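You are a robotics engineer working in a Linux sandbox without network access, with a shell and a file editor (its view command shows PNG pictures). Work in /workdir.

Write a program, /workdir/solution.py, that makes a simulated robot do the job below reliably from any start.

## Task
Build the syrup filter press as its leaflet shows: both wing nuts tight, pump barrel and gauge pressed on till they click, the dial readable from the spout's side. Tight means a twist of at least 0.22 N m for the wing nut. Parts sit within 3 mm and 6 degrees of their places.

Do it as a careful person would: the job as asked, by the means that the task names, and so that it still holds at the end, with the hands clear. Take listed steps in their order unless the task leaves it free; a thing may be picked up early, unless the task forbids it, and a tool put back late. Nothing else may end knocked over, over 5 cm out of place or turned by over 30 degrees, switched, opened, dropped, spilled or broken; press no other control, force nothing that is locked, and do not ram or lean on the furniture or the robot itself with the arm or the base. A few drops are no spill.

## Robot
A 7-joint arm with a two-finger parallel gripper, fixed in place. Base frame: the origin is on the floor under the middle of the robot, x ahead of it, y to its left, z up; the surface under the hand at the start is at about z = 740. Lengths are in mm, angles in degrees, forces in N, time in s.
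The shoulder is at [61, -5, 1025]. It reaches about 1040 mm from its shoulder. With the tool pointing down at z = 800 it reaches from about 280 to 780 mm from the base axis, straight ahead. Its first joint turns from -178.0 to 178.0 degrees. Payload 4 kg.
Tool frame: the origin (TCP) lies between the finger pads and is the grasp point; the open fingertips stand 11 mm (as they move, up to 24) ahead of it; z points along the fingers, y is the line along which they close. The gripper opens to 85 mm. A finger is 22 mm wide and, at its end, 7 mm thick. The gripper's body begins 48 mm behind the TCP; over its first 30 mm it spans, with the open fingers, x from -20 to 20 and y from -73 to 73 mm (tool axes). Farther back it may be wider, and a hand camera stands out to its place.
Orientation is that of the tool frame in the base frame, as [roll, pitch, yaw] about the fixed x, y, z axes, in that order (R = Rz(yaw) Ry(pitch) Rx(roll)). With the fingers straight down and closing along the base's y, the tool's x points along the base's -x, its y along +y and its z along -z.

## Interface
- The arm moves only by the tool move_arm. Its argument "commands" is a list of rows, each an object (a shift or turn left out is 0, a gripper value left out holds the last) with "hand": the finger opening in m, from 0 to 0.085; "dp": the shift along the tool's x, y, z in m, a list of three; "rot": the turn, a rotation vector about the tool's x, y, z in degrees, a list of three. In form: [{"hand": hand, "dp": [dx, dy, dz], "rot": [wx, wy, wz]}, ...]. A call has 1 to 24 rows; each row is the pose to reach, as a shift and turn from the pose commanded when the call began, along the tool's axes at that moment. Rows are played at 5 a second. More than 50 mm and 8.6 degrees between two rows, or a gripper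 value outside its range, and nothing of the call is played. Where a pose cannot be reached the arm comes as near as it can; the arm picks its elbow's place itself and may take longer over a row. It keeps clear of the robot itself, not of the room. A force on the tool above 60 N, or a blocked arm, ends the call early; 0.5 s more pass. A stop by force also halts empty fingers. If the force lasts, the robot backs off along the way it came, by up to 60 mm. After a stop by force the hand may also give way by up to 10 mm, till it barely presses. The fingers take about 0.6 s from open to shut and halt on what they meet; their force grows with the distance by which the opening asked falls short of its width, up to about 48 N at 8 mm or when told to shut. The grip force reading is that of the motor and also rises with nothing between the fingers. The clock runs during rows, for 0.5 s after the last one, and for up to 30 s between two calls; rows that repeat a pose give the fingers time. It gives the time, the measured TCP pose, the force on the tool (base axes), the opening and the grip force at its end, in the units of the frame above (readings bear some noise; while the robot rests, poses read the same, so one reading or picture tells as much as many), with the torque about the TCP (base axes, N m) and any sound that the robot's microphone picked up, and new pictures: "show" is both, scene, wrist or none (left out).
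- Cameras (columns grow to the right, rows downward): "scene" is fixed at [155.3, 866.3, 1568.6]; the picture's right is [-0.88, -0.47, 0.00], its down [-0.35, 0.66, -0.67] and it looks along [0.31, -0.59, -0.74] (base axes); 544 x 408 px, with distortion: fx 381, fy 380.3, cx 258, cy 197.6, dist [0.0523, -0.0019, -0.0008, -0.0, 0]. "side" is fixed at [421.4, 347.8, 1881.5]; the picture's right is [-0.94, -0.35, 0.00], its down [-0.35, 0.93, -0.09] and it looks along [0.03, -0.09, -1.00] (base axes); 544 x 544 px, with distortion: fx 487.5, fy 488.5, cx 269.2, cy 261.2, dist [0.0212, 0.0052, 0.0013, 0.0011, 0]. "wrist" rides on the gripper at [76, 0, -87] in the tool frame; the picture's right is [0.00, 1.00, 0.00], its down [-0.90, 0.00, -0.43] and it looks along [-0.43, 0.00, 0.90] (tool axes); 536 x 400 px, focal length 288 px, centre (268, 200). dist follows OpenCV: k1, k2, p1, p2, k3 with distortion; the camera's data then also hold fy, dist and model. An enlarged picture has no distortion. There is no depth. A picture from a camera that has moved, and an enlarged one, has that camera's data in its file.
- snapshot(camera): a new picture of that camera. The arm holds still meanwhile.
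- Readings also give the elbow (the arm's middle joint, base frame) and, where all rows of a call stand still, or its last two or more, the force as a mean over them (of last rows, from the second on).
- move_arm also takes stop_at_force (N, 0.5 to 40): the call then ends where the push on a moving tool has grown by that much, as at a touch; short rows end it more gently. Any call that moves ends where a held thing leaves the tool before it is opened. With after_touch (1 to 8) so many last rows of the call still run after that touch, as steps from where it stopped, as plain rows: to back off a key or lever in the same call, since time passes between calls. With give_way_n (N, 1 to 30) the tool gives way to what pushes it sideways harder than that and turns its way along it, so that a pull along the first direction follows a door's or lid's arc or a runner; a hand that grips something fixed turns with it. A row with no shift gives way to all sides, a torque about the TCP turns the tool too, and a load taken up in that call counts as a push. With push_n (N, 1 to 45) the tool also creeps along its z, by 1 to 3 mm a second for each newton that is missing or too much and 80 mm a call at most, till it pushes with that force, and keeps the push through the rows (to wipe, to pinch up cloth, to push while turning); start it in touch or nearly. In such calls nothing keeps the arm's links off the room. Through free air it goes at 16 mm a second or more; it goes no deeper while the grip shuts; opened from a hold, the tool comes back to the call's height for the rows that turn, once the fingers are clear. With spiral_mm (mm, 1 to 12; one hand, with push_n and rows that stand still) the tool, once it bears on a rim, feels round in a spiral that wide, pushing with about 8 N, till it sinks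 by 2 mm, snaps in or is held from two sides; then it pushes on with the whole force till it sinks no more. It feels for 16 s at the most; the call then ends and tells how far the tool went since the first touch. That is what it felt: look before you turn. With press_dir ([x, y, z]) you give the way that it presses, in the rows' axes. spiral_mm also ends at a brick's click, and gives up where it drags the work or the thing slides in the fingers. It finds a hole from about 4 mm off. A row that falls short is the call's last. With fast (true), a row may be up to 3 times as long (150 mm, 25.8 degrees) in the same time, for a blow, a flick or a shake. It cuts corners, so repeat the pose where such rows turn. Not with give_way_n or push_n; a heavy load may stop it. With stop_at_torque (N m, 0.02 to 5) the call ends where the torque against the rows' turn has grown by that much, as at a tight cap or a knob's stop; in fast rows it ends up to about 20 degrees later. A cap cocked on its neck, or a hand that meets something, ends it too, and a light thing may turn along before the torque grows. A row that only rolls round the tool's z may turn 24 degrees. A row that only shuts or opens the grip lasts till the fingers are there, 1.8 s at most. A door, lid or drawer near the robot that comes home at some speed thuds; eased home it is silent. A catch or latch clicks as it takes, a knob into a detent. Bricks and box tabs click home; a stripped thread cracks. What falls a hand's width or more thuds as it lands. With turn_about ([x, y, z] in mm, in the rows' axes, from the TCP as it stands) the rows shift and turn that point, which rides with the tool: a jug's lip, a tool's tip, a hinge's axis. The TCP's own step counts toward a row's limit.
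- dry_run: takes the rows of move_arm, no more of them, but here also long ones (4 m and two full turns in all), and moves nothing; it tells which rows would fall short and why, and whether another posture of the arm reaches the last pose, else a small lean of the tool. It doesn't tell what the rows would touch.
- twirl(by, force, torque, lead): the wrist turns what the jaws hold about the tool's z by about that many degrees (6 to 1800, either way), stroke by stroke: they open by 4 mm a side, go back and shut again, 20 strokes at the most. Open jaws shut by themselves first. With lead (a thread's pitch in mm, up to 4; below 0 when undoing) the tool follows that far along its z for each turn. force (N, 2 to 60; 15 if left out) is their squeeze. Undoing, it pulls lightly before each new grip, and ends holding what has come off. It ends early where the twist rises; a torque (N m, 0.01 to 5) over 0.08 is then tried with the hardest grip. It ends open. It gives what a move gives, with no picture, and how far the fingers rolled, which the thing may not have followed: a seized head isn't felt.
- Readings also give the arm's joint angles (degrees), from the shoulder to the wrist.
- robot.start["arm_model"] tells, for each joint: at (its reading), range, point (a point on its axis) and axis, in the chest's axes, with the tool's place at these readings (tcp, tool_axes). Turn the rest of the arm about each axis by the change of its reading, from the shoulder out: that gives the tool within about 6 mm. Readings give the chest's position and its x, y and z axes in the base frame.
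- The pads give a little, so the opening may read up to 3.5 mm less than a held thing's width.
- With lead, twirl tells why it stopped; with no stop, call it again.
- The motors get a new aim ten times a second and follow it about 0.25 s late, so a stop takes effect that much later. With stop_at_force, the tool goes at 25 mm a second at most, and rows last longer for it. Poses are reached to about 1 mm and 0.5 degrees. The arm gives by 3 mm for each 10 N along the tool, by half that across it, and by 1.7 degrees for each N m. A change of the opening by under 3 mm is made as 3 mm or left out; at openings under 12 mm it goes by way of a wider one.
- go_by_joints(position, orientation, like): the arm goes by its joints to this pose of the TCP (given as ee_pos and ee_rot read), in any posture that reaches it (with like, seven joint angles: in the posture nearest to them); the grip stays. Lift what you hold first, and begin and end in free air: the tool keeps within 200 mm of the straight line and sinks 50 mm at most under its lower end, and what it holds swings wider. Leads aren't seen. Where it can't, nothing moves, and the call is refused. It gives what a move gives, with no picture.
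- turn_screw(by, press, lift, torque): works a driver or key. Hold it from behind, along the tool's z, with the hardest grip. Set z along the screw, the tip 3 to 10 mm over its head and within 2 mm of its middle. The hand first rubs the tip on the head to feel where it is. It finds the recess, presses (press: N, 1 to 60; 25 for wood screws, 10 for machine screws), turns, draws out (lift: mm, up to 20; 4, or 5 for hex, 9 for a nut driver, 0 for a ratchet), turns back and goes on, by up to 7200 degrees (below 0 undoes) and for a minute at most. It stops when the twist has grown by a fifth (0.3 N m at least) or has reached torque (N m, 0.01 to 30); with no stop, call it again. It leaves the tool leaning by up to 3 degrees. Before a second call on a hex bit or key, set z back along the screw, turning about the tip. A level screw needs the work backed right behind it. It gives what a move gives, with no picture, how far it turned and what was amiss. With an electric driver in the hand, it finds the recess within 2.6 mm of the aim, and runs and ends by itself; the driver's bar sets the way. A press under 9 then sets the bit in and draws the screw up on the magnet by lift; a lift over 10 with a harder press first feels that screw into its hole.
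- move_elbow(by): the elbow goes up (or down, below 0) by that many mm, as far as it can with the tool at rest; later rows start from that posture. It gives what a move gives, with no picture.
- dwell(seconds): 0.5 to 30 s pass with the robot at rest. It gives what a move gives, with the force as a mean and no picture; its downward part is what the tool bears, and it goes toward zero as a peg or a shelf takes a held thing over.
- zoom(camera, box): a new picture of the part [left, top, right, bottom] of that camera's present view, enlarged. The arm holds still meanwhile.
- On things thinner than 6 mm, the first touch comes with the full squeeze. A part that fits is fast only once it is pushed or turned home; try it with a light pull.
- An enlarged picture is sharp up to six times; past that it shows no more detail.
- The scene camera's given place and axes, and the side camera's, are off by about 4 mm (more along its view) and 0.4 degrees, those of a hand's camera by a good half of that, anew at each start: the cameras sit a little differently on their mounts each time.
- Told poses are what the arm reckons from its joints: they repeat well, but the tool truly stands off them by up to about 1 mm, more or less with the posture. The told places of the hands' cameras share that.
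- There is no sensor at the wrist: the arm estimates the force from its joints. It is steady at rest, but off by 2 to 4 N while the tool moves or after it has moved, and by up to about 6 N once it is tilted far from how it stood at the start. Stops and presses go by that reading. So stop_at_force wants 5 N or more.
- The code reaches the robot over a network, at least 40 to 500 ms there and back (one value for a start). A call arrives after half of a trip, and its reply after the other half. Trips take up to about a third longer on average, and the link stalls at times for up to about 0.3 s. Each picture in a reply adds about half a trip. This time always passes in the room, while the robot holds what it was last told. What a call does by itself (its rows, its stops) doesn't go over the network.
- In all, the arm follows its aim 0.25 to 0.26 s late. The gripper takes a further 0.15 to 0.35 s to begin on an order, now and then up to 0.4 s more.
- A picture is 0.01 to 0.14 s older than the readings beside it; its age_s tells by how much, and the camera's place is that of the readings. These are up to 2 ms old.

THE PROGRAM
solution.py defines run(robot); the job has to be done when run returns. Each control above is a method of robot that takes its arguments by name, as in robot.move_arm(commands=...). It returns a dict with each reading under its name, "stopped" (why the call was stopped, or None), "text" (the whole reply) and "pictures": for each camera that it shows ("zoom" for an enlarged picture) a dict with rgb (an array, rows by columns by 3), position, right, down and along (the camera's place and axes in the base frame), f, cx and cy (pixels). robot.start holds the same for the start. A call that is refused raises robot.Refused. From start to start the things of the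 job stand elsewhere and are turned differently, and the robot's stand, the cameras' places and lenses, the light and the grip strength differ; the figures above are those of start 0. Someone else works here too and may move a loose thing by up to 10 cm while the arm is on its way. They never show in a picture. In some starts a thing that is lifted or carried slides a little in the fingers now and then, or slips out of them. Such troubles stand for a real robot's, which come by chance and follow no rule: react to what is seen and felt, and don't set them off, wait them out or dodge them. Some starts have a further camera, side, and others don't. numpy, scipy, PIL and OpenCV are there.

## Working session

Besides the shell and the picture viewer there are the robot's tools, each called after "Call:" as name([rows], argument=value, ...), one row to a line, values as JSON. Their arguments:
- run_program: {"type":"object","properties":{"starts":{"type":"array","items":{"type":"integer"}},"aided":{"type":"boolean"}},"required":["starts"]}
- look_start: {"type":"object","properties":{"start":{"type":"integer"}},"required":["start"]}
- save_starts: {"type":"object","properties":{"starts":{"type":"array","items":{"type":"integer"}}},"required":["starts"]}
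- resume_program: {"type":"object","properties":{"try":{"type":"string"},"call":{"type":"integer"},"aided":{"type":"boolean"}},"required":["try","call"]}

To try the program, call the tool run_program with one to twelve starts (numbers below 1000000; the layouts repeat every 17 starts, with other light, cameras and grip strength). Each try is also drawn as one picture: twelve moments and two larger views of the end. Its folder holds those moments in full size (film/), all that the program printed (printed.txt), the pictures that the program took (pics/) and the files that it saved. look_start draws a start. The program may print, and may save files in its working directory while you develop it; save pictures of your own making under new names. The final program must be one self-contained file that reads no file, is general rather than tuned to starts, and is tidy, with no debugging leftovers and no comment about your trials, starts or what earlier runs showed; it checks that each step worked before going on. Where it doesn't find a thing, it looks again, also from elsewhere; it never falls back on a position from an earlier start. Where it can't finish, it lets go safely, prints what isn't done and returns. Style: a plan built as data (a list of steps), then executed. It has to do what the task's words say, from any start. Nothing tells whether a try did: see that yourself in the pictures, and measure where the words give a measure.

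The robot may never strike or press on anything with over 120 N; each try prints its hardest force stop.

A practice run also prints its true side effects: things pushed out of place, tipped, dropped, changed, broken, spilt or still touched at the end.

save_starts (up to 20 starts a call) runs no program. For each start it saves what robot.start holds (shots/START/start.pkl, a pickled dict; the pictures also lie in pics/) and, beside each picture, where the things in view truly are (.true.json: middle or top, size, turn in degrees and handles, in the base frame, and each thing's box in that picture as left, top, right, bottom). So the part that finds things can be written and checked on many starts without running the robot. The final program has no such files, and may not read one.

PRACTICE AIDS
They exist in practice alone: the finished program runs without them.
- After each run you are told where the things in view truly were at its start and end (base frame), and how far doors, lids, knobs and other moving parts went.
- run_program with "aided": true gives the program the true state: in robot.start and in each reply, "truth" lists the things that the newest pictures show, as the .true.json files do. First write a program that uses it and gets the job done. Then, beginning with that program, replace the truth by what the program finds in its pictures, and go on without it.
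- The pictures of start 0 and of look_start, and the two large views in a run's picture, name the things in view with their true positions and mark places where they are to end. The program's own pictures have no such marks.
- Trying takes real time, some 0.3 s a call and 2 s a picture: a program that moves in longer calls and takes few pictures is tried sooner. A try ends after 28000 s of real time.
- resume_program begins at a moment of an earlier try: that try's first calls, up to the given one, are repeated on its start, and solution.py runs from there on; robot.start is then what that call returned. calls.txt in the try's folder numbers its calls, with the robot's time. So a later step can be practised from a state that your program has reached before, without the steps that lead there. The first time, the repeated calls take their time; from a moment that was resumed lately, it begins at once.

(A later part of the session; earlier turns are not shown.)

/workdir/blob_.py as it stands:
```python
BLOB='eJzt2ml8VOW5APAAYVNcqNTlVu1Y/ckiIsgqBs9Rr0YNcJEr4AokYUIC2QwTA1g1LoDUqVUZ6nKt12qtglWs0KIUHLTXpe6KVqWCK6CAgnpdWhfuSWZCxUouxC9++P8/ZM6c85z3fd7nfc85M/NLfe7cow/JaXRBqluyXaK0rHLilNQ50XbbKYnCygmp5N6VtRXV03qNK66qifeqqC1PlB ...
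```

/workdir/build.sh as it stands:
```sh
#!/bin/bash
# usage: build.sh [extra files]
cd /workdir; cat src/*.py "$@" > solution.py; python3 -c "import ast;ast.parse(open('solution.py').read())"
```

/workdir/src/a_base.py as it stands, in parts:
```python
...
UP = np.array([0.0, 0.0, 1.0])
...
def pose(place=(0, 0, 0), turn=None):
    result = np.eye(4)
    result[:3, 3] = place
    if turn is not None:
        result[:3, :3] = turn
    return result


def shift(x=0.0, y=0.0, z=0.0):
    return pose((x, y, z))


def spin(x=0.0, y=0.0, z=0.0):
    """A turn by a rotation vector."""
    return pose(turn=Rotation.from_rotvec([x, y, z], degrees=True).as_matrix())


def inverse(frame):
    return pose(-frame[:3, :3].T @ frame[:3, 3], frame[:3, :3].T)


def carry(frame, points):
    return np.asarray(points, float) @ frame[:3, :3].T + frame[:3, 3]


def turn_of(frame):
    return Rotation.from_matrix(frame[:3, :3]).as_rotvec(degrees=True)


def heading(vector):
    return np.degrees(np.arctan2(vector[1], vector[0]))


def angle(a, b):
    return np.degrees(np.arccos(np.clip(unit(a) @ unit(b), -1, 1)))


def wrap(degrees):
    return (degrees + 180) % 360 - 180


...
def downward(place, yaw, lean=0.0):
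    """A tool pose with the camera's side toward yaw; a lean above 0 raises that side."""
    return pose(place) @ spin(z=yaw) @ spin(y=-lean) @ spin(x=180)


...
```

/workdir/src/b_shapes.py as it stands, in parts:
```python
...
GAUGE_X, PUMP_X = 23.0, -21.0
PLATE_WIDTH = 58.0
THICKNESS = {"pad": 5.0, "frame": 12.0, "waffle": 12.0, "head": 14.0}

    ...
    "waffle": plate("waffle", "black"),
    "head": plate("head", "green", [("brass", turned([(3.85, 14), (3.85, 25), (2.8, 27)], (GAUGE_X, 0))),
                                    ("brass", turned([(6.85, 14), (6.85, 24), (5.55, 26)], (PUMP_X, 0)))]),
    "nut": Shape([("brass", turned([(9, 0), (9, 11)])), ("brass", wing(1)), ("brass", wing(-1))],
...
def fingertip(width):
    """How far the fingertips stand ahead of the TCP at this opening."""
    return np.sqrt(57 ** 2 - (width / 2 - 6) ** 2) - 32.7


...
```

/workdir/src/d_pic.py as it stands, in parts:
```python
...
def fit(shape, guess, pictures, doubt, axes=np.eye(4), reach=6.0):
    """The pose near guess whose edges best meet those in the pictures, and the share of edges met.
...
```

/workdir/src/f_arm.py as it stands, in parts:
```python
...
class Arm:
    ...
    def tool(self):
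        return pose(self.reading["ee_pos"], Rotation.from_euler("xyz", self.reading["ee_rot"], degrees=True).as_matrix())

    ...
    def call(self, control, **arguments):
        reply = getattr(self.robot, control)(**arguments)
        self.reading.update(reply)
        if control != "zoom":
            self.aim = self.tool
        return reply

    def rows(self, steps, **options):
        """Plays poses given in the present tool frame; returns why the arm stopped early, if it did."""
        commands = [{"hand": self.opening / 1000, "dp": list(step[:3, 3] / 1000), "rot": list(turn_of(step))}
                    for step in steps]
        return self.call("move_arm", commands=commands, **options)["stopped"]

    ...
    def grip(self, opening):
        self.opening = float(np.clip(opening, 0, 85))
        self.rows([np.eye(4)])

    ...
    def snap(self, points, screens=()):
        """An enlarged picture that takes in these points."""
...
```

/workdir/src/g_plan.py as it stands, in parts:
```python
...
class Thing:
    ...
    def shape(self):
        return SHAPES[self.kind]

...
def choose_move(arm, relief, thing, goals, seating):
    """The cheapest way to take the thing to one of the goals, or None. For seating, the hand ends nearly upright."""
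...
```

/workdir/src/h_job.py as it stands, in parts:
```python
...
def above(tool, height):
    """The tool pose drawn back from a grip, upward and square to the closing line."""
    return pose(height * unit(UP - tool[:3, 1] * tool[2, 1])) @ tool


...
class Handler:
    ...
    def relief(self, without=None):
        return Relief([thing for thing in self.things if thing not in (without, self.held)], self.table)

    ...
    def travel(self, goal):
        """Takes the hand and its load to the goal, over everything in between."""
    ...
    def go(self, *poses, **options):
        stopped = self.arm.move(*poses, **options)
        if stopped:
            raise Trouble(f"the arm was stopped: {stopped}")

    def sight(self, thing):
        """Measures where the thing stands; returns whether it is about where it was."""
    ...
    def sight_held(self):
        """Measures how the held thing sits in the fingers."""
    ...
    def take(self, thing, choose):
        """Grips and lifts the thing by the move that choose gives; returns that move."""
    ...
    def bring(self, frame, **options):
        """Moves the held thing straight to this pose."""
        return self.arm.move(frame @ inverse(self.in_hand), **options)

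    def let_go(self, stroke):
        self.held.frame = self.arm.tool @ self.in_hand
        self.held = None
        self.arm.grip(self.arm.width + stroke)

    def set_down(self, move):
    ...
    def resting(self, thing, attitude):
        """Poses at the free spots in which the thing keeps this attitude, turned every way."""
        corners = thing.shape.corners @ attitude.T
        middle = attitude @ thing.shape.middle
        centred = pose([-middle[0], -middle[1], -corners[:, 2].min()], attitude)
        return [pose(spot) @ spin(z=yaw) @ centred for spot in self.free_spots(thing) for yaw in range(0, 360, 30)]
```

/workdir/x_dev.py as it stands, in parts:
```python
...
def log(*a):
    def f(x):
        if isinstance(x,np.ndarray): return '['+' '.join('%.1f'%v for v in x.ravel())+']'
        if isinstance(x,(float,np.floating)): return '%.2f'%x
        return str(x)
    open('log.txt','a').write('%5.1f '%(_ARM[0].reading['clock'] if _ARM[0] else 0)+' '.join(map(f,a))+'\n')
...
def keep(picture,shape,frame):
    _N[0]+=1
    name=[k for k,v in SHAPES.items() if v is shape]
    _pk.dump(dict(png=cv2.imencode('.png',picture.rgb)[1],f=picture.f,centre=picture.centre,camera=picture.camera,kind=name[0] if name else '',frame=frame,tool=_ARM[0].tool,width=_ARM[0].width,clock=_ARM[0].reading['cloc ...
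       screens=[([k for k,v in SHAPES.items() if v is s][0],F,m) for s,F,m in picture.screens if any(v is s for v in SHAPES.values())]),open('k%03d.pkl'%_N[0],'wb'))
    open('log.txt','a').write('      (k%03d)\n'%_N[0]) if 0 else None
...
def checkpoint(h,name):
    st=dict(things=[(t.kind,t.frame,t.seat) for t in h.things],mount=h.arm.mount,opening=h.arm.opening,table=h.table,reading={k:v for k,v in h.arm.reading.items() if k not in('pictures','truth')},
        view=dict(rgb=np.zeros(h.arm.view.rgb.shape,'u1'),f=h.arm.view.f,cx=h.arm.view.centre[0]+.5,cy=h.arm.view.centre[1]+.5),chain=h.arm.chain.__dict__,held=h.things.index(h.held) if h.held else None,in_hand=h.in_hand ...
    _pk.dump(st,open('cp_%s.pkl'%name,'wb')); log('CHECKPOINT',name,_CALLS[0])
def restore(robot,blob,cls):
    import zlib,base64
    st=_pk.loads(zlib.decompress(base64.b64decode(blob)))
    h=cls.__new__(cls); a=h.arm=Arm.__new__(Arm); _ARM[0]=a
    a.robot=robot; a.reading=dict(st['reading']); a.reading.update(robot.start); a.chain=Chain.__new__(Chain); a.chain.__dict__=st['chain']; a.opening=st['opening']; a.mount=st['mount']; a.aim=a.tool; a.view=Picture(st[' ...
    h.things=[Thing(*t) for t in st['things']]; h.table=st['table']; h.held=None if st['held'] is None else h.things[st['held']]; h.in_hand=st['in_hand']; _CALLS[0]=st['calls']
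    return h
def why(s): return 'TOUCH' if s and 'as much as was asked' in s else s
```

View /workdir/v/m.png

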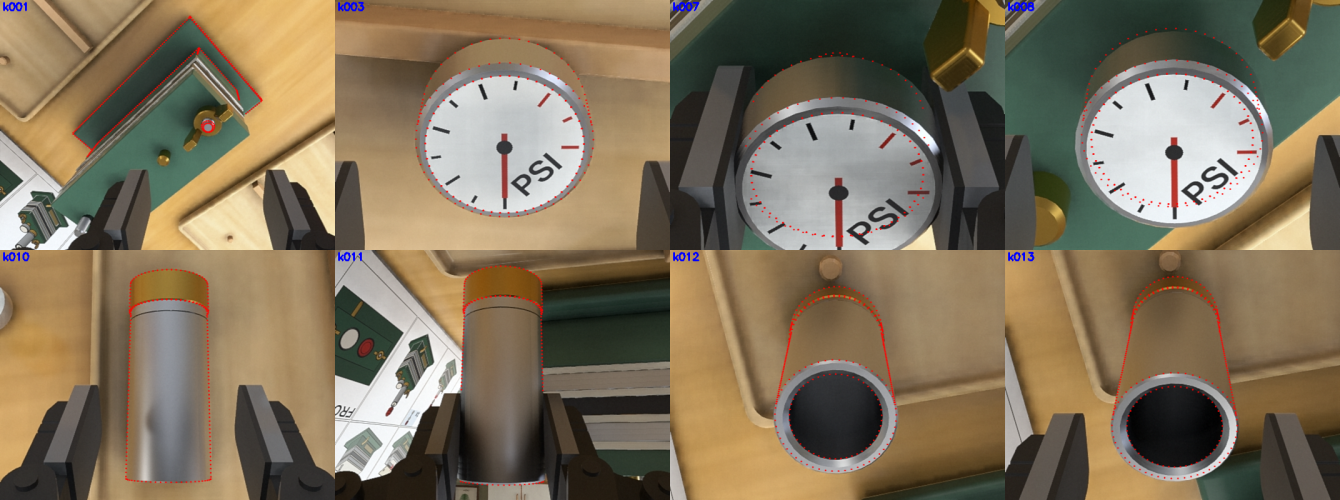

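View /workdir/runs/012_start5/film.png

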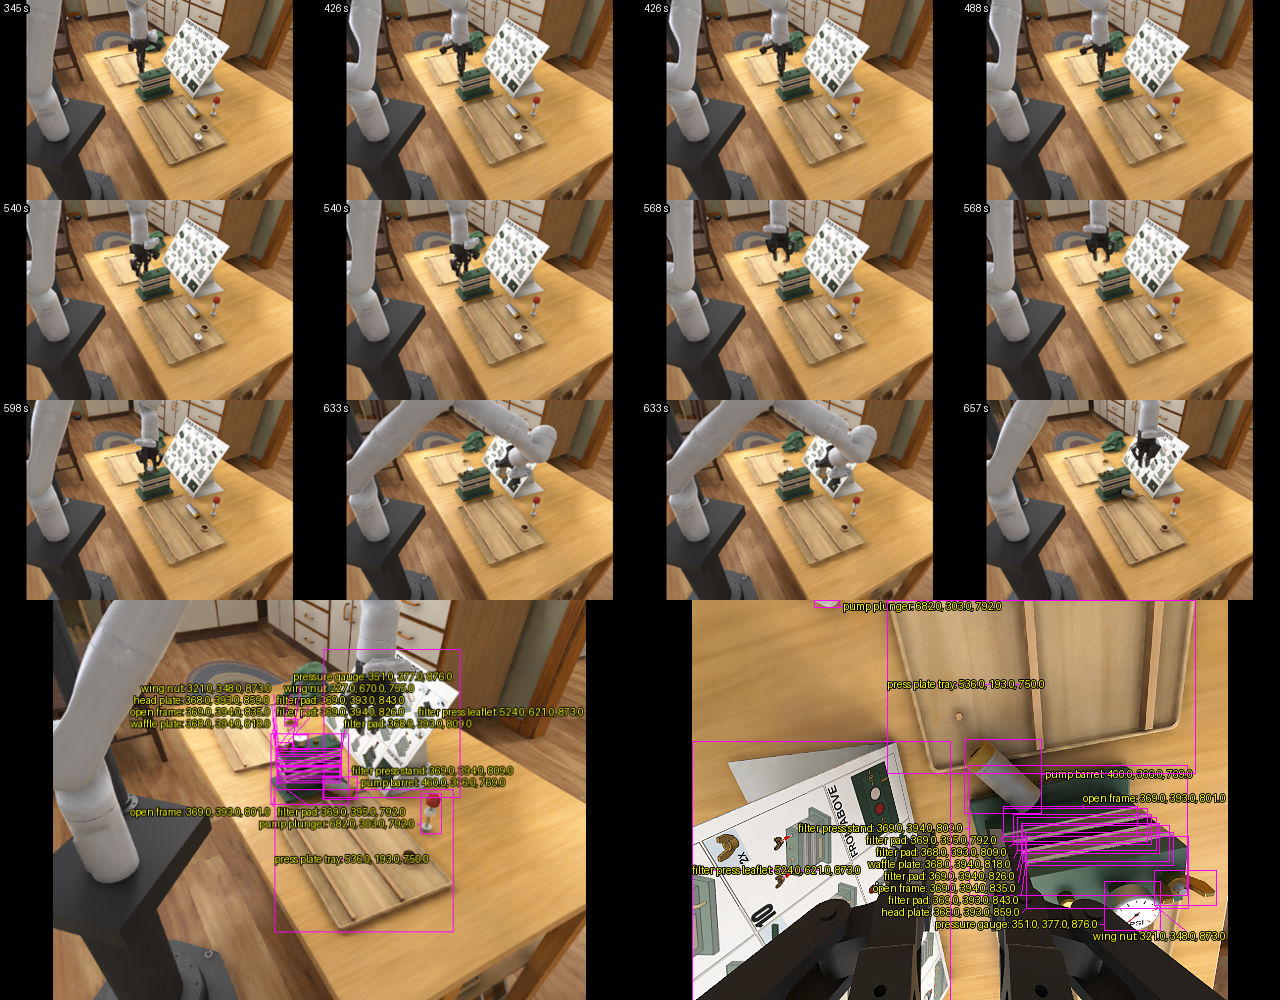

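```bash
cd /workdir && sed -i 's/"head": 14.0}/"head": 15.0}/; s/turned(\[(3.85, 14), (3.85, 25), (2.8, 27)\]/turned([(3.85, 15), (3.85, 25.5), (2.8, 27.3)]/; s/turned(\[(6.85, 14), (6.85, 24), (5.55, 26)\]/turned([(6.85, 15), (6.85, 24.6), (5.55, 26.4)]/' src/b_shapes.py && cat > e6.py <<'E'
TABLE=740.
PARTS=("pad","frame","waffle","head","nut","gauge","barrel","plunger","stand")
def tail(r): return r['text'].split('chest axes')[1].split('\n',1)[1:] , r['stopped']
def run(robot):
    h=restore(robot,BLOB,Handler); arm=h.arm
    stand=[t for t in h.things if t.kind=='stand'][0]; t=h.held
    h.things.append(Thing('plate tray',pose((536,193,740))@spin(z=-49)))
    def roll(by,rate=24,dz=0,**k):
        n=int(np.ceil(abs(by)/rate)); return arm.rows([shift(z=dz*(i+1)/n)@spin(z=by*(i+1)/n) for i in range(n)]+[shift(z=dz)@spin(z=by)]*2,**k)
    def see(tag):
        p=arm.snap(carry(arm.tool@h.in_hand,t.shape.corners)); F,q=fit(t.shape,t.frame,[p],[2,2,2,1,1,10],arm.tool); t.frame=F; keep(p,t.shape,F)
        log(tag,'tool %.1f nut %.1f'%(heading(arm.tool[:3,0]),heading(F[:3,0])),q,F[2,3],arm.reading['wrist_torque'][2],arm.width,arm.reading['finger_force'],arm.force)
    t.frame=arm.tool@h.in_hand; see('open'); arm.grip(0); see('shut')
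    for i in range(7): roll(5,2); see(i)
    arm.grip(50); see('open')
    h.go(shift(z=25)@arm.tool); h.go(pose(t.frame[:3,3]+[0,0,45])@spin(z=heading(t.frame[:3,0])+90)@spin(x=180)@spin(z=0) if abs(wrap(heading(t.frame[:3,0])+90-heading(arm.tool[:3,0])))<100 else pose(t.frame[:3,3]+[0,0,45])@spin(z=heading(t.frame[:3,0])-90)@spin(x=180))
    arm.grip(28); h.go(shift(z=-17)@arm.tool,stride=4); arm.grip(0); see('boss')
    for i in range(16):
        roll(8,2); see(i)
        if abs(arm.reading['wrist_torque'][2])>1.5: break
    arm.grip(30); see('open'); h.held=None; h.go(above(arm.tool,70)); h.sight(stand)
    for k,x,z in(('gauge',GAUGE_X,121),('barrel',PUMP_X,121),('plunger',PUMP_X,133)):
        t=[t for t in h.things if t.kind==k][0]; log('=====',k)
        if k=='barrel':
            def choose(): return choose_move(arm,h.relief(t),t,goals,False)
            goals=h.resting(t,np.eye(3)); move=h.take(t,choose); log('lean',angle(arm.tool[:3,2],-UP),move.goal[:3,3]); h.set_down(move)
        move=h.take(t,lambda:choose_move(arm,h.relief(t),t,[stand.frame@shift(x,0,z+(75 if k=='plunger' else 15))@spin(z=y) for y in ([0] if k=='gauge' else range(0,360,30))],True))
        seat=inverse(stand.frame)@move.goal; seat[2,3]=z
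        def at(hh): return stand.frame@shift(z=hh)@seat
        def where(): e=inverse(at(0))@arm.tool@h.in_hand; return np.r_[e[:3,3],turn_of(e)]
        e0=70 if k=='plunger' else 13
        h.travel(at(e0+25)@inverse(h.in_hand)); h.sight(stand); h.sight_held()
        head=[t for t in h.things if t.kind=='head'][0]; h.sight(head); d=inverse(stand.frame)@head.frame; log('head',d[:3,3],turn_of(d)); seat[:2,3]=carry(d,[x,0,0])[:2]
        for hh in (12,4): h.bring(at(e0+hh),stride=5); log('over',where())
        s=h.bring(at(-8),stride=2 if k!='plunger' else 4,stop_at_force=6); log('enter',why(s),where(),arm.force)
        checkpoint(h,k)
        if k=='plunger':
            for f in (10,20): r=arm.call('move_arm',commands=[dict(hand=arm.opening/1000)]*10,push_n=f); log('push',f,where(),arm.force)
        h.let_go(12); t.seat=seat; h.go(above(arm.tool,30)); h.sight(t); d=inverse(stand.frame)@t.frame; log('loose',d[:3,3],turn_of(d))
        if k=='plunger': break
        arm.grip(23); top=t.shape.corners[:,2].max(); T=downward(carry(at(0),[0,0,top+fingertip(23)]),heading(arm.tool[:3,0])); h.go(shift(z=9)@T); s=arm.move(shift(z=-3)@T,stride=2,stop_at_force=6); log(why(s),(arm.tool-T)[:3,3])
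        for f in (10,15,20,25,30,35,40,45):
            r=arm.call('move_arm',commands=[dict(hand=arm.opening/1000)]*5,push_n=f); log('push',f,(arm.tool-T)[:3,3],arm.force,arm.width)
            if r.get('heard'): break
        h.go(shift(z=50)@arm.tool); arm.grip(50); h.sight(t); d=inverse(stand.frame)@t.frame; log('end',d[:3,3],turn_of(d))
E
./build.sh x_dev.py blob_.py e6.py
```

```text
(no output)
```

Call:
resume_program(try="011_start5", call=258, aided=true)

```text
start 5: the program crashed; ended at 648 s after 96 calls; force stops 0; side effects: none; picture: runs/013_start5/film.png
truly, at the start (base frame, mm): filter press stand middle [369.0, 394.0, 809.0], turned -136.0 degrees; filter pad middle [33.0, 664.0, 760.0], turned 40.0 degrees; open frame middle [418.0, 265.0, 764.0], turned 41.0 degrees; filter pad middle [90.0, 597.0, 760.0], turned 40.0 degrees; waffle plate middle [533.0, 132.0, 764.0], turned 41.0 degrees; filter pad middle [147.0, 529.0, 760.0], turned 40.0 degrees; open frame middle [576.0, -2.0, 758.0], turned -125.0 degrees; filter pad middle [204.0, 462.0, 760.0], turned 40.0 degrees; head plate middle [476.0, 199.0, 771.0], turned 41.0 degrees; pump plunger middle [682.0, 303.0, 792.0], turned -53.0 degrees; wing nut middle [227.0, 670.0, 755.0], turned 31.0 degrees; wing nut middle [289.0, 563.0, 757.0], turned -50.0 degrees; pump barrel middle [591.0, 275.0, 762.0], turned -141.0 degrees; pressure gauge middle [631.0, 122.0, 760.0], turned -179.0 degrees; filter pad tray middle [151.0, 590.0, 749.0], turned -50.0 degrees; filter press leaflet middle [524.0, 621.0, 873.0], turned -53.0 degrees
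truly, at the end (base frame, mm): filter press stand middle [369.0, 394.0, 809.0], turned -137.0 degrees; filter pad middle [369.0, 395.0, 792.0], turned 44.0 degrees; open frame middle [369.0, 393.0, 801.0], turned 44.0 degrees; filter pad middle [368.0, 393.0, 809.0], turned 43.0 degrees; waffle plate middle [368.0, 394.0, 818.0], turned 44.0 degrees; filter pad middle [369.0, 394.0, 826.0], turned 44.0 degrees; open frame middle [369.0, 394.0, 835.0], turned -136.0 degrees; filter pad middle [369.0, 393.0, 843.0], turned 44.0 degrees; head plate middle [368.0, 393.0, 859.0], turned -136.0 degrees; pump plunger middle [682.0, 303.0, 792.0], turned -53.0 degrees; wing nut middle [227.0, 670.0, 755.0], turned 31.0 degrees; wing nut middle [321.0, 348.0, 873.0], turned -152.0 degrees; pump barrel middle [591.0, 275.0, 763.0], turned -141.0 degrees; pressure gauge middle [351.0, 377.0, 876.0], turned -134.0 degrees; filter press leaflet middle [524.0, 621.0, 873.0], turned -53.0 degrees; press plate tray middle [536.0, 193.0, 750.0], turned -49.0 degrees
Traceback (most recent call last):
  File "solution.py", line 958, in run
    goals=h.resting(t,np.eye(3)); move=h.take(t,choose); log('lean',angle(arm.tool[:3,2],-UP),move.goal[:3,3]); h.set_down(move)
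                                       ~~~~~~^^^^^^^^^^
  File "solution.py", line 819, in take
    tool = thing.frame @ move.hold
                         ^^^^^^^^^
AttributeError: 'NoneType' object has no attribute 'hold'
```

```bash
cd /workdir && cat runs/013_start5/log.txt | cut -c1-130 | grep -vE "at grip|gripped|over"
```

```text
539.9 open tool -17.1 nut -107.6 0.74 859.59 0.12 55.40 0.10 [-0.2 0.0 2.1]
542.0 shut tool -17.1 nut -107.9 0.72 859.34 0.12 38.00 50.60 [-0.8 -0.6 2.3]
543.8 0 tool -21.4 nut -111.7 0.74 859.34 0.36 38.00 50.30 [-0.1 0.6 2.7]
545.5 1 tool -26.4 nut -116.1 0.73 859.41 0.35 38.00 50.80 [-2.0 -0.2 1.2]
547.2 2 tool -31.5 nut -121.0 0.73 859.58 0.45 38.00 51.00 [-1.2 0.1 1.0]
549.0 3 tool -36.4 nut -124.4 0.73 859.56 0.28 38.00 50.40 [-1.6 -1.3 1.4]
551.5 4 tool -41.3 nut -127.9 0.73 859.74 0.14 38.00 50.10 [-2.3 -0.4 1.2]
553.3 5 tool -46.2 nut -131.6 0.73 859.54 0.35 38.00 50.10 [-2.7 2.4 2.2]
555.0 6 tool -51.2 nut -136.1 0.73 859.55 0.23 38.00 50.60 [-2.0 2.0 1.1]
557.1 open tool -52.1 nut -136.5 0.75 859.59 0.04 50.50 0.10 [0.6 0.9 0.3]
564.3 boss tool -46.4 nut -136.7 0.73 859.23 -0.03 38.00 50.90 [-10.1 -6.8 35.5]
566.3 0 tool -53.4 nut -141.0 0.73 859.26 0.41 38.00 51.10 [-8.3 -6.7 40.7]
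568.2 1 tool -61.6 nut -147.5 0.72 859.58 0.48 38.00 50.60 [-8.7 -6.3 37.1]
570.2 2 tool -69.6 nut -152.7 0.73 859.59 0.21 38.30 48.70 [-8.1 -7.4 34.8]
572.2 3 tool -77.7 nut -153.4 0.73 859.83 0.21 38.00 46.70 [-8.8 -4.2 35.0]
574.1 4 tool -86.3 nut -153.7 0.73 860.13 -0.03 37.00 42.60 [-8.2 -2.6 38.6]
576.6 5 tool -94.7 nut -152.6 0.77 860.57 -0.15 0.00 41.10 [0.5 0.4 3.6]
578.6 6 tool -102.6 nut -152.8 0.78 860.84 -0.10 0.00 41.00 [-2.3 -0.9 4.8]
580.5 7 tool -110.9 nut -152.9 0.78 860.73 -0.02 0.00 40.60 [-2.6 0.7 4.6]
582.5 8 tool -118.6 nut -152.8 0.76 860.57 -0.02 0.00 40.90 [-1.8 0.0 2.8]
584.4 9 tool -126.8 nut -153.1 0.76 860.82 -0.02 0.00 40.20 [-0.6 0.5 5.3]
586.3 10 tool -134.6 nut -152.9 0.74 860.85 -0.06 0.00 40.60 [-1.4 0.7 4.5]
588.3 11 tool -142.7 nut -153.2 0.76 861.05 0.02 0.00 40.80 [-1.8 0.5 4.5]
590.2 12 tool -150.7 nut -152.0 0.76 861.08 -0.03 0.00 41.10 [-1.1 0.0 4.5]
592.1 13 tool -158.9 nut -152.8 0.77 861.21 -0.07 0.00 41.10 [-0.6 -0.2 5.9]
594.1 14 tool -166.6 nut -152.2 0.77 861.35 -0.14 0.00 40.50 [-0.1 1.1 4.6]
596.0 15 tool -174.6 nut -152.2 0.75 861.54 0.07 0.00 41.00 [-2.4 0.2 3.3]
597.4 open tool -174.6 nut -152.8 0.77 861.61 0.01 30.00 0.10 [-1.7 0.0 0.7]
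598.9 sight stand 0.73 [0.9 0.5 0.0] [0.1 0.0 0.2]
598.9 ===== gauge
609.9 sight gauge 0.82 [-0.1 0.0 -0.1] [0.1 -0.1 -0.1]
611.8 sight gauge 0.74 [-0.1 0.2 0.2] [0.1 0.1 -0.0]
624.8 sight stand 0.86 [-0.8 0.5 0.2] [0.0 0.1 -0.1]
624.8 held gauge 0.87 [-1.1 -0.0 -0.3] [-0.3 -0.2 -0.0]
624.8 sight head 0.75 [0.6 0.6 -1.3] [0.4 -1.0 0.2]
624.8 head [1.3 -0.4 106.1] [0.2 -0.2 0.4]
630.4 enter TOUCH [0.1 -0.5 9.2 -0.0 0.4 0.1] [-1.4 -1.3 0.9]
630.4 CHECKPOINT gauge 340
632.8 sight gauge 0.54 [3.5 0.5 -1.3] [0.2 -0.9 -0.1]
632.8 loose [21.4 1.3 128.8] [0.4 1.2 0.0]
637.2 TOUCH [0.1 -0.8 2.0]
638.8 push 10 [0.2 -0.3 1.9] [-1.4 -2.7 9.8] 23.10
640.4 push 15 [0.3 -0.3 1.8] [-2.1 -3.9 14.9] 23.80
642.0 push 20 [0.6 0.0 1.8] [-3.1 -5.2 20.4] 23.80
643.5 push 25 [0.6 0.1 1.8] [-3.8 -6.2 25.6] 24.10
645.7    HEARD snap
645.7 push 30 [0.9 2.5 1.0] [-6.0 -1.6 28.4] 20.10
648.3 sight gauge 0.59 [0.1 0.1 -1.1] [0.4 -0.7 0.0]
648.3 end [21.3 1.3 127.7] [0.6 2.0 0.1]
648.3 ===== barrel
```

```bash
cd /workdir && ls -la . src && wc -l src/*.py && cat build.sh
```

```text
.:
total 224
drwxr-xr-x  8 agent agent  4096 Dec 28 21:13 .
drwxr-xr-x 22 root  root   4096 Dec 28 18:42 ..
-rw-r--r--  1 agent agent   190 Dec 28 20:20 blob.py
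-rw-r--r--  1 agent agent  6968 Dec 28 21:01 blob_.py
-rwxr-xr-x  1 agent agent   152 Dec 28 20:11 build.sh
-rw-r--r--  1 agent agent  1742 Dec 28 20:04 cal.pkl
-rw-r--r--  1 agent agent  3686 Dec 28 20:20 dev.py
-rw-r--r--  1 agent agent   795 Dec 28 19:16 e1.py
-rw-r--r--  1 agent agent  1913 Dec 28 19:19 e2.py
-rw-r--r--  1 agent agent  2273 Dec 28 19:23 e3.py
-rw-r--r--  1 agent agent  4130 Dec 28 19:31 e4.py
-rw-r--r--  1 agent agent  2739 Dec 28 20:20 e5.py
-rw-r--r--  1 agent agent  3751 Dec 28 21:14 e6.py
-rw-r--r--  1 agent agent 30775 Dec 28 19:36 fits.pkl
-rw-r--r--  1 agent agent  1571 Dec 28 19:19 kin0.py
-rw-r--r--  1 agent agent   461 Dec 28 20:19 kv.py
-rw-r--r--  1 agent agent  2965 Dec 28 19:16 lib0.py
-rw-r--r--  1 agent agent   671 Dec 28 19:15 mont.py
drwxr-xr-x  2 agent agent  4096 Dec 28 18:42 pics
drwxr-xr-x 28 agent agent  4096 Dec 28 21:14 runs
drwxr-xr-x 19 agent agent  4096 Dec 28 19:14 shots
-rw-r--r--  1 agent agent 55292 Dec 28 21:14 solution.py
drwxr-xr-x  2 agent agent  4096 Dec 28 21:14 src
drwxr-xr-x  3 agent agent  4096 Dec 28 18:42 start0
-rw-r--r--  1 agent agent   664 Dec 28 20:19 t1.py
-rw-r--r--  1 agent agent  1534 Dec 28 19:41 t_cal.py
-rw-r--r--  1 agent agent  1057 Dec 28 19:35 t_fit.py
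-rw-r--r--  1 agent agent  2087 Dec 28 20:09 t_plan.py
-rw-r--r--  1 agent agent  5009 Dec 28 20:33 t_shape.py
-rw-r--r--  1 agent agent  1070 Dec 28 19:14 tab.py
drwxr-xr-x  2 agent agent  4096 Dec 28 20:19 v
-rw-r--r--  1 agent agent  3211 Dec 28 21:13 x_dev.py

src:
total 64
drwxr-xr-x 2 agent agent 4096 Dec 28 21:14 .
drwxr-xr-x 8 agent agent 4096 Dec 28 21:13 ..
-rw-r--r-- 1 agent agent 2287 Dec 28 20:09 a_base.py
-rw-r--r-- 1 agent agent 9996 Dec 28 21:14 b_shapes.py
-rw-r--r-- 1 agent agent 3173 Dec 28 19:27 c_kin.py
-rw-r--r-- 1 agent agent 5521 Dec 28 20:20 d_pic.py
-rw-r--r-- 1 agent agent 4810 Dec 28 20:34 f_arm.py
-rw-r--r-- 1 agent agent 7315 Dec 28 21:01 g_plan.py
-rw-r--r-- 1 agent agent 8260 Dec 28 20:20 h_job.py
   86 src/a_base.py
  199 src/b_shapes.py
   58 src/c_kin.py
  104 src/d_pic.py
  107 src/f_arm.py
  163 src/g_plan.py
  167 src/h_job.py
  884 total
#!/bin/bash
# usage: build.sh [extra files]
cd /workdir; cat src/*.py "$@" > solution.py; python3 -c "import ast;ast.parse(open('solution.py').read())"
```

```bash
cd /workdir && cat src/a_base.py src/b_shapes.py
```

```text
"""Builds the syrup filter press: finds the parts with the hand camera, then works through PLAN."""
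from dataclasses import dataclass
from functools import cache

import cv2
import numpy as np
from scipy.spatial import ConvexHull
from scipy.spatial.transform import Rotation

# Lengths are in mm and angles in degrees. A pose is a 4 x 4 matrix in the base frame.

UP = np.array([0.0, 0.0, 1.0])


class Trouble(Exception):
    """A step did not work out; it may be tried again."""


# ---------------------------------------------------------------- poses

def pose(place=(0, 0, 0), turn=None):
    result = np.eye(4)
    result[:3, 3] = place
    if turn is not None:
        result[:3, :3] = turn
    return result


def shift(x=0.0, y=0.0, z=0.0):
    return pose((x, y, z))


def spin(x=0.0, y=0.0, z=0.0):
    """A turn by a rotation vector."""
    return pose(turn=Rotation.from_rotvec([x, y, z], degrees=True).as_matrix())


def inverse(frame):
    return pose(-frame[:3, :3].T @ frame[:3, 3], frame[:3, :3].T)


def carry(frame, points):
    return np.asarray(points, float) @ frame[:3, :3].T + frame[:3, 3]


def turn_of(frame):
    return Rotation.from_matrix(frame[:3, :3]).as_rotvec(degrees=True)


def heading(vector):
    return np.degrees(np.arctan2(vector[1], vector[0]))


def angle(a, b):
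    return np.degrees(np.arccos(np.clip(unit(a) @ unit(b), -1, 1)))


def wrap(degrees):
    return (degrees + 180) % 360 - 180


def length(vector):
    return np.linalg.norm(vector, axis=-1)


def unit(vector):
    return np.asarray(vector, float) / np.maximum(length(vector), 1e-9)[..., None]


def between(a, b, share):
    """The pose at that share of the way from a to b."""
    turn = spin(*share * turn_of(inverse(a) @ b))
    return pose(a[:3, 3] + share * (b[:3, 3] - a[:3, 3]), (a @ turn)[:3, :3])


def downward(place, yaw, lean=0.0):
    """A tool pose with the camera's side toward yaw; a lean above 0 raises that side."""
    return pose(place) @ spin(z=yaw) @ spin(y=-lean) @ spin(x=180)


MAP_CORNER, MAP_SIZE = np.array([-300, -800]), (1400, 1900)


def cells(points):
    """Where points lie in a map of the table with one cell for each square millimetre."""
    return np.clip(np.rint(points[..., :2]).astype(np.int32) - MAP_CORNER, 0, np.array(MAP_SIZE) - 1)


# ---------------------------------------------------------------- shapes

def ring(radius, z, at=(0, 0), count=None):
    turns = np.linspace(0, 2 * np.pi, count or int(np.clip(4 * radius, 20, 56)), endpoint=False)
    return np.c_[at[0] + radius * np.cos(turns), at[1] + radius * np.sin(turns), np.full(len(turns), z)]


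def block(xs, ys, zs):
    return np.array([(x, y, z) for x in xs for y in ys for z in zs], float)


def turned(profile, at=(0, 0)):
    """Corners of a round body from its (radius, z) profile."""
    count = len(ring(max(radius for radius, _ in profile), 0))
    return np.vstack([ring(radius, z, at, count) for radius, z in profile])


def spread_along(a, b, spacing):
    count = max(1, round(length(b - a) / spacing))
    return a + (np.arange(count)[:, None] + 0.5) / count * (b - a)


class Solid:
    """A convex body of one colour."""

    def __init__(self, colour, corners):
        self.colour, self.corners = colour, np.asarray(corners, float)
        self.hull = ConvexHull(self.corners)
        self.planes = np.unique(self.hull.equations.round(4), axis=0)

    def edges(self, spacing):
        """Rows of: a point on an edge, the edge's direction, and the normals of its two faces."""
        normals = self.hull.equations[:, :3]
        for face, (corners, neighbours) in enumerate(zip(self.hull.simplices, self.hull.neighbors)):
            for opposite, other in enumerate(neighbours):
                if other > face and normals[face] @ normals[other] < 0.99999:
                    a, b = self.corners[np.delete(corners, opposite)]
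                    for point in spread_along(a, b, spacing):
                        yield np.r_[point, unit(b - a), normals[face], normals[other]]

    def skin(self, spacing):
        """Points all over the surface."""
        found = []
        for a, b, c in self.corners[self.hull.simplices]:
            count = int(max(length(b - a), length(c - a), length(c - b)) / spacing) + 1
            u, v = np.mgrid[:count + 1, :count + 1].reshape(2, -1, 1) / count
            found.append((a + u * (b - a) + v * (c - a))[(u + v)[:, 0] < 1.001])
        found = np.vstack(found)
        return found[np.unique(np.round(found / spacing * 1.5), axis=0, return_index=True)[1]]

    def hides(self, eye, points, slack):
        """Which of the points lie behind this body (grown by slack) as seen from the eye."""
        start = self.planes[:, :3] @ eye + self.planes[:, 3] - slack
        rate = (points - eye) @ self.planes[:, :3].T + 1e-9
        crossing = -start / rate
        enter = np.where(rate < 0, crossing, 0).max(1)
        return enter < np.where(rate > 0, crossing, 1).min(1).clip(max=1)

    def tops(self, frame, places):
        """The height of this body's top over each place, or 0 beside it."""
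        planes = self.planes @ inverse(frame)
        rise = planes[:, 2] + 1e-7
        levels = -(places @ planes[:, :2].T + planes[:, 3]) / rise
        top = levels[..., rise > 0].min(-1)
        return np.where(top >= levels[..., rise < 0].max(-1), top, 0)


class Shape:
    """Convex bodies, with marks on their level faces: (colour, closed outline, +1 on top or -1 below)."""

    def __init__(self, solids, marks=(), spacing=1.5):
        self.solids, self.marks = [Solid(*solid) for solid in solids], marks
        rows = [row for solid in self.solids for row in solid.edges(spacing)]
        for _, outline, side in marks:
            for a, b in zip(outline, np.roll(outline, 1, 0)):
                rows += [np.r_[point, unit(b - a), side * UP, side * UP] for point in spread_along(a, b, spacing)]
        self.edges = np.array(rows).reshape(-1, 4, 3)
        facing = (self.edges[:, 2] * self.edges[:, 3]).sum(1)
        self.sharp = (facing < 0.85) | (facing > 0.999999)
        self.corners = np.vstack([solid.corners for solid in self.solids])
        self.middle = (self.corners.min(0) + self.corners.max(0)) / 2
        self.radius = length(self.corners - self.middle).max()

    @cache
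    def skin(self, spacing):
        return np.vstack([solid.skin(spacing) for solid in self.solids])

    def hides(self, eye, points, slack):
        return np.any([solid.hides(eye, points, slack) for solid in self.solids], axis=0)

    def outline(self, eye):
        """Points and directions of the edges that show from the eye."""
        points, directions = self.edges[:, 0], self.edges[:, 1]
        faces = np.einsum("nij,nj->ni", self.edges[:, 2:], unit(eye - points))
        shown = (faces.max(1) > 0) & (self.sharp | (faces.min(1) <= 0))
        shown[shown] = ~self.hides(eye, points[shown], -0.15)
        return points[shown], directions[shown]


# Each part's frame has its origin under its middle and z up, as it sits in the finished press.
# The stand's x points to the spout's end, and the spout is on its -y side.
ROD_X, ROD_TOP, BLOCK_TOP = 66.0, 138.0, 50.0
GAUGE_X, PUMP_X = 23.0, -21.0
PLATE_WIDTH = 58.0
THICKNESS = {"pad": 5.0, "frame": 12.0, "waffle": 12.0, "head": 15.0}


def plate(kind, colour, solids=(), window=None):
    top = THICKNESS[kind]
    marks = []
    for z, side in ((top, 1), (0, -1)):
        marks += [(None, ring(5, z, (x, 0)), side) for x in (-ROD_X, ROD_X)]
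        if window:
            marks.append(("wood", block(*window, [z])[[0, 1, 3, 2]], side))
    return Shape([(colour, block((-77.5, 77.5), (-29, 29), (0, top))), *solids], marks, 2.5)


def wing(side):
    profile = [(7, 1), (11.5, 2), (19, 12.1), (19, 23), (11.2, 23), (6.5, 11)]
    return [(side * x, y, z) for x, z in profile for y in (-2.25, 2.25)]


def tray(depth, posts):
    """A tray with two rails across it, and posts given as (radius, top, x)."""
    walls = [block((-170, 170), (side * 124, side * 130), (0, depth)) for side in (-1, 1)]
    walls += [block((side * 164, side * 170), (-130, 130), (0, depth)) for side in (-1, 1)]
    rails = [block((-163, 163), (y - 4, y + 4), (6, 18)) for y in (-97, 13)]
    posts = [turned([(radius, 6), (radius, top)], (x, 88)) for radius, top, x in posts]
    return Shape([("wood", corners) for corners in [block((-169, 169), (-129, 129), (0, 6)), *walls, *rails, *posts]],
                 spacing=5.0)


SHAPES = {
    "pad tray": tray(18, [(3.5, 18, 19), (3.5, 18, 109)]),
    "plate tray": tray(20, [(3.5, 18, -114), (18, 31, 75)]),
    "leaflet": Shape([("white", [(x, y, z) for x in (-210, 210) for y, z in ((-96.5, 0), (96.5, 0), (0, 265))])],
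                     spacing=5.0),
    "stand": Shape([("green", block((-89.7, 89.7), (-54.8, 54.8), (0, 10))),
                    ("green", block((-77.5, 77.5), (-28.5, 28.5), (10, BLOCK_TOP))),
                    *[(None, turned([(4, BLOCK_TOP), (4, ROD_TOP - 1.5), (3, ROD_TOP)], (x, 0))) for x in (-ROD_X, ROD_X)],
                    ("brass", carry(shift(45, 0, 35) @ spin(x=90), turned([(4, 29), (4, 53)])))], spacing=2.5),
    "pad": plate("pad", "white"),
    "frame": plate("frame", "grey", window=((-49, 49), (-20, 20))),
    "waffle": plate("waffle", "black"),
    "head": plate("head", "green", [("brass", turned([(3.85, 15), (3.85, 25.5), (2.8, 27.3)], (GAUGE_X, 0))),
                                    ("brass", turned([(6.85, 15), (6.85, 24.6), (5.55, 26.4)], (PUMP_X, 0)))]),
    "nut": Shape([("brass", turned([(9, 0), (9, 11)])), ("brass", wing(1)), ("brass", wing(-1))],
                 [(None, ring(4.4, 11), 1), (None, ring(4.4, 0), -1)], 1.0),
    "gauge": Shape([("brass", turned([(8, 0), (8, 15)])), (None, turned([(18, 15), (18, 27.5), (16, 29)]))],
                   [("white", ring(15.9, 29), 1)]),
    "barrel": Shape([("brass", turned([(16.9, 0), (16.9, 12.5)])), ("grey", turned([(16.4, 12.5), (16.4, 80)]))],
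                    [("black", ring(12.5, 80), 1)]),
    "plunger": Shape([("grey", turned([(12, 0), (12, 10)])), (None, turned([(4, 10), (4, 78)])),
                      ("grey", turned([(12, 51), (12, 61)])),
                      ("red", turned([(10, 77), (15, 83), (15, 98), (10, 104)]))]),
}


def fingertip(width):
    """How far the fingertips stand ahead of the TCP at this opening."""
    return np.sqrt(57 ** 2 - (width / 2 - 6) ** 2) - 32.7


def finger_pair(width, profile, layer):
    """Two mirrored bodies from an (x, z) profile at the fingertip, between two distances from the gripping face."""
    return [(None, [(end * x, side * (width / 2 + y), fingertip(width) + z)
                    for x, z in profile for end in (-1, 1) for y in layer]) for side in (-1, 1)]


def pad_profile(margin=0.0):
    turns = np.radians(np.linspace(0, 90, 7))
    return [(11 + margin, -37.5), *zip(6 + margin + 5 * np.cos(turns), 5 * np.sin(turns) - 5)]


def finger_pads(width):
    """The two finger pads, rubber and backing, in the tool frame."""
    return Shape(finger_pair(width, pad_profile(), (0, 1.5)) + finger_pair(width, pad_profile(), (1.5, 6.6)), spacing=1.0)


@cache
def fingers(width, stroke=0.0, margin=0.0):
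    """The room that the fingers need to close to this width from stroke further out, with a margin sideways."""
    return Shape(finger_pair(width, pad_profile(margin), (0, stroke / 2 + 7 + margin))
                 + finger_pair(width, [(8 + margin, -38), (8 + margin, -7)], (0, stroke / 2 + 14 + margin)), spacing=50)


@cache
def hand(width):
    """Everything behind the fingers: their links, the gripper's body, the camera and the wrist."""
    half, tip = width / 2, fingertip(width)
    links = [(half, tip - 38), (half + 15, tip - 33), (half + 32, tip - 45), (64 + width / 8.5, tip - 82),
             (64 + width / 8.5, -100), (10, -100), (10, -70)]
    bodies = [[(x, side * y, z) for x in (-19.5, 19.5) for y, z in links] for side in (-1, 1)]
    bodies += [block((-20, 20), (-45, 45), (-100, -48)), turned([(38, -135), (38, -97)]),
               block((-57, -20), (-20, 20), (-114, -77)), block((63, 101), (-15, 15), (-135, -75)),
               block((0, 80), (-47, 47), (-162, -133)), turned([(46, -360), (46, -135)])]
    return Shape([(None, corners) for corners in bodies], spacing=50)
```

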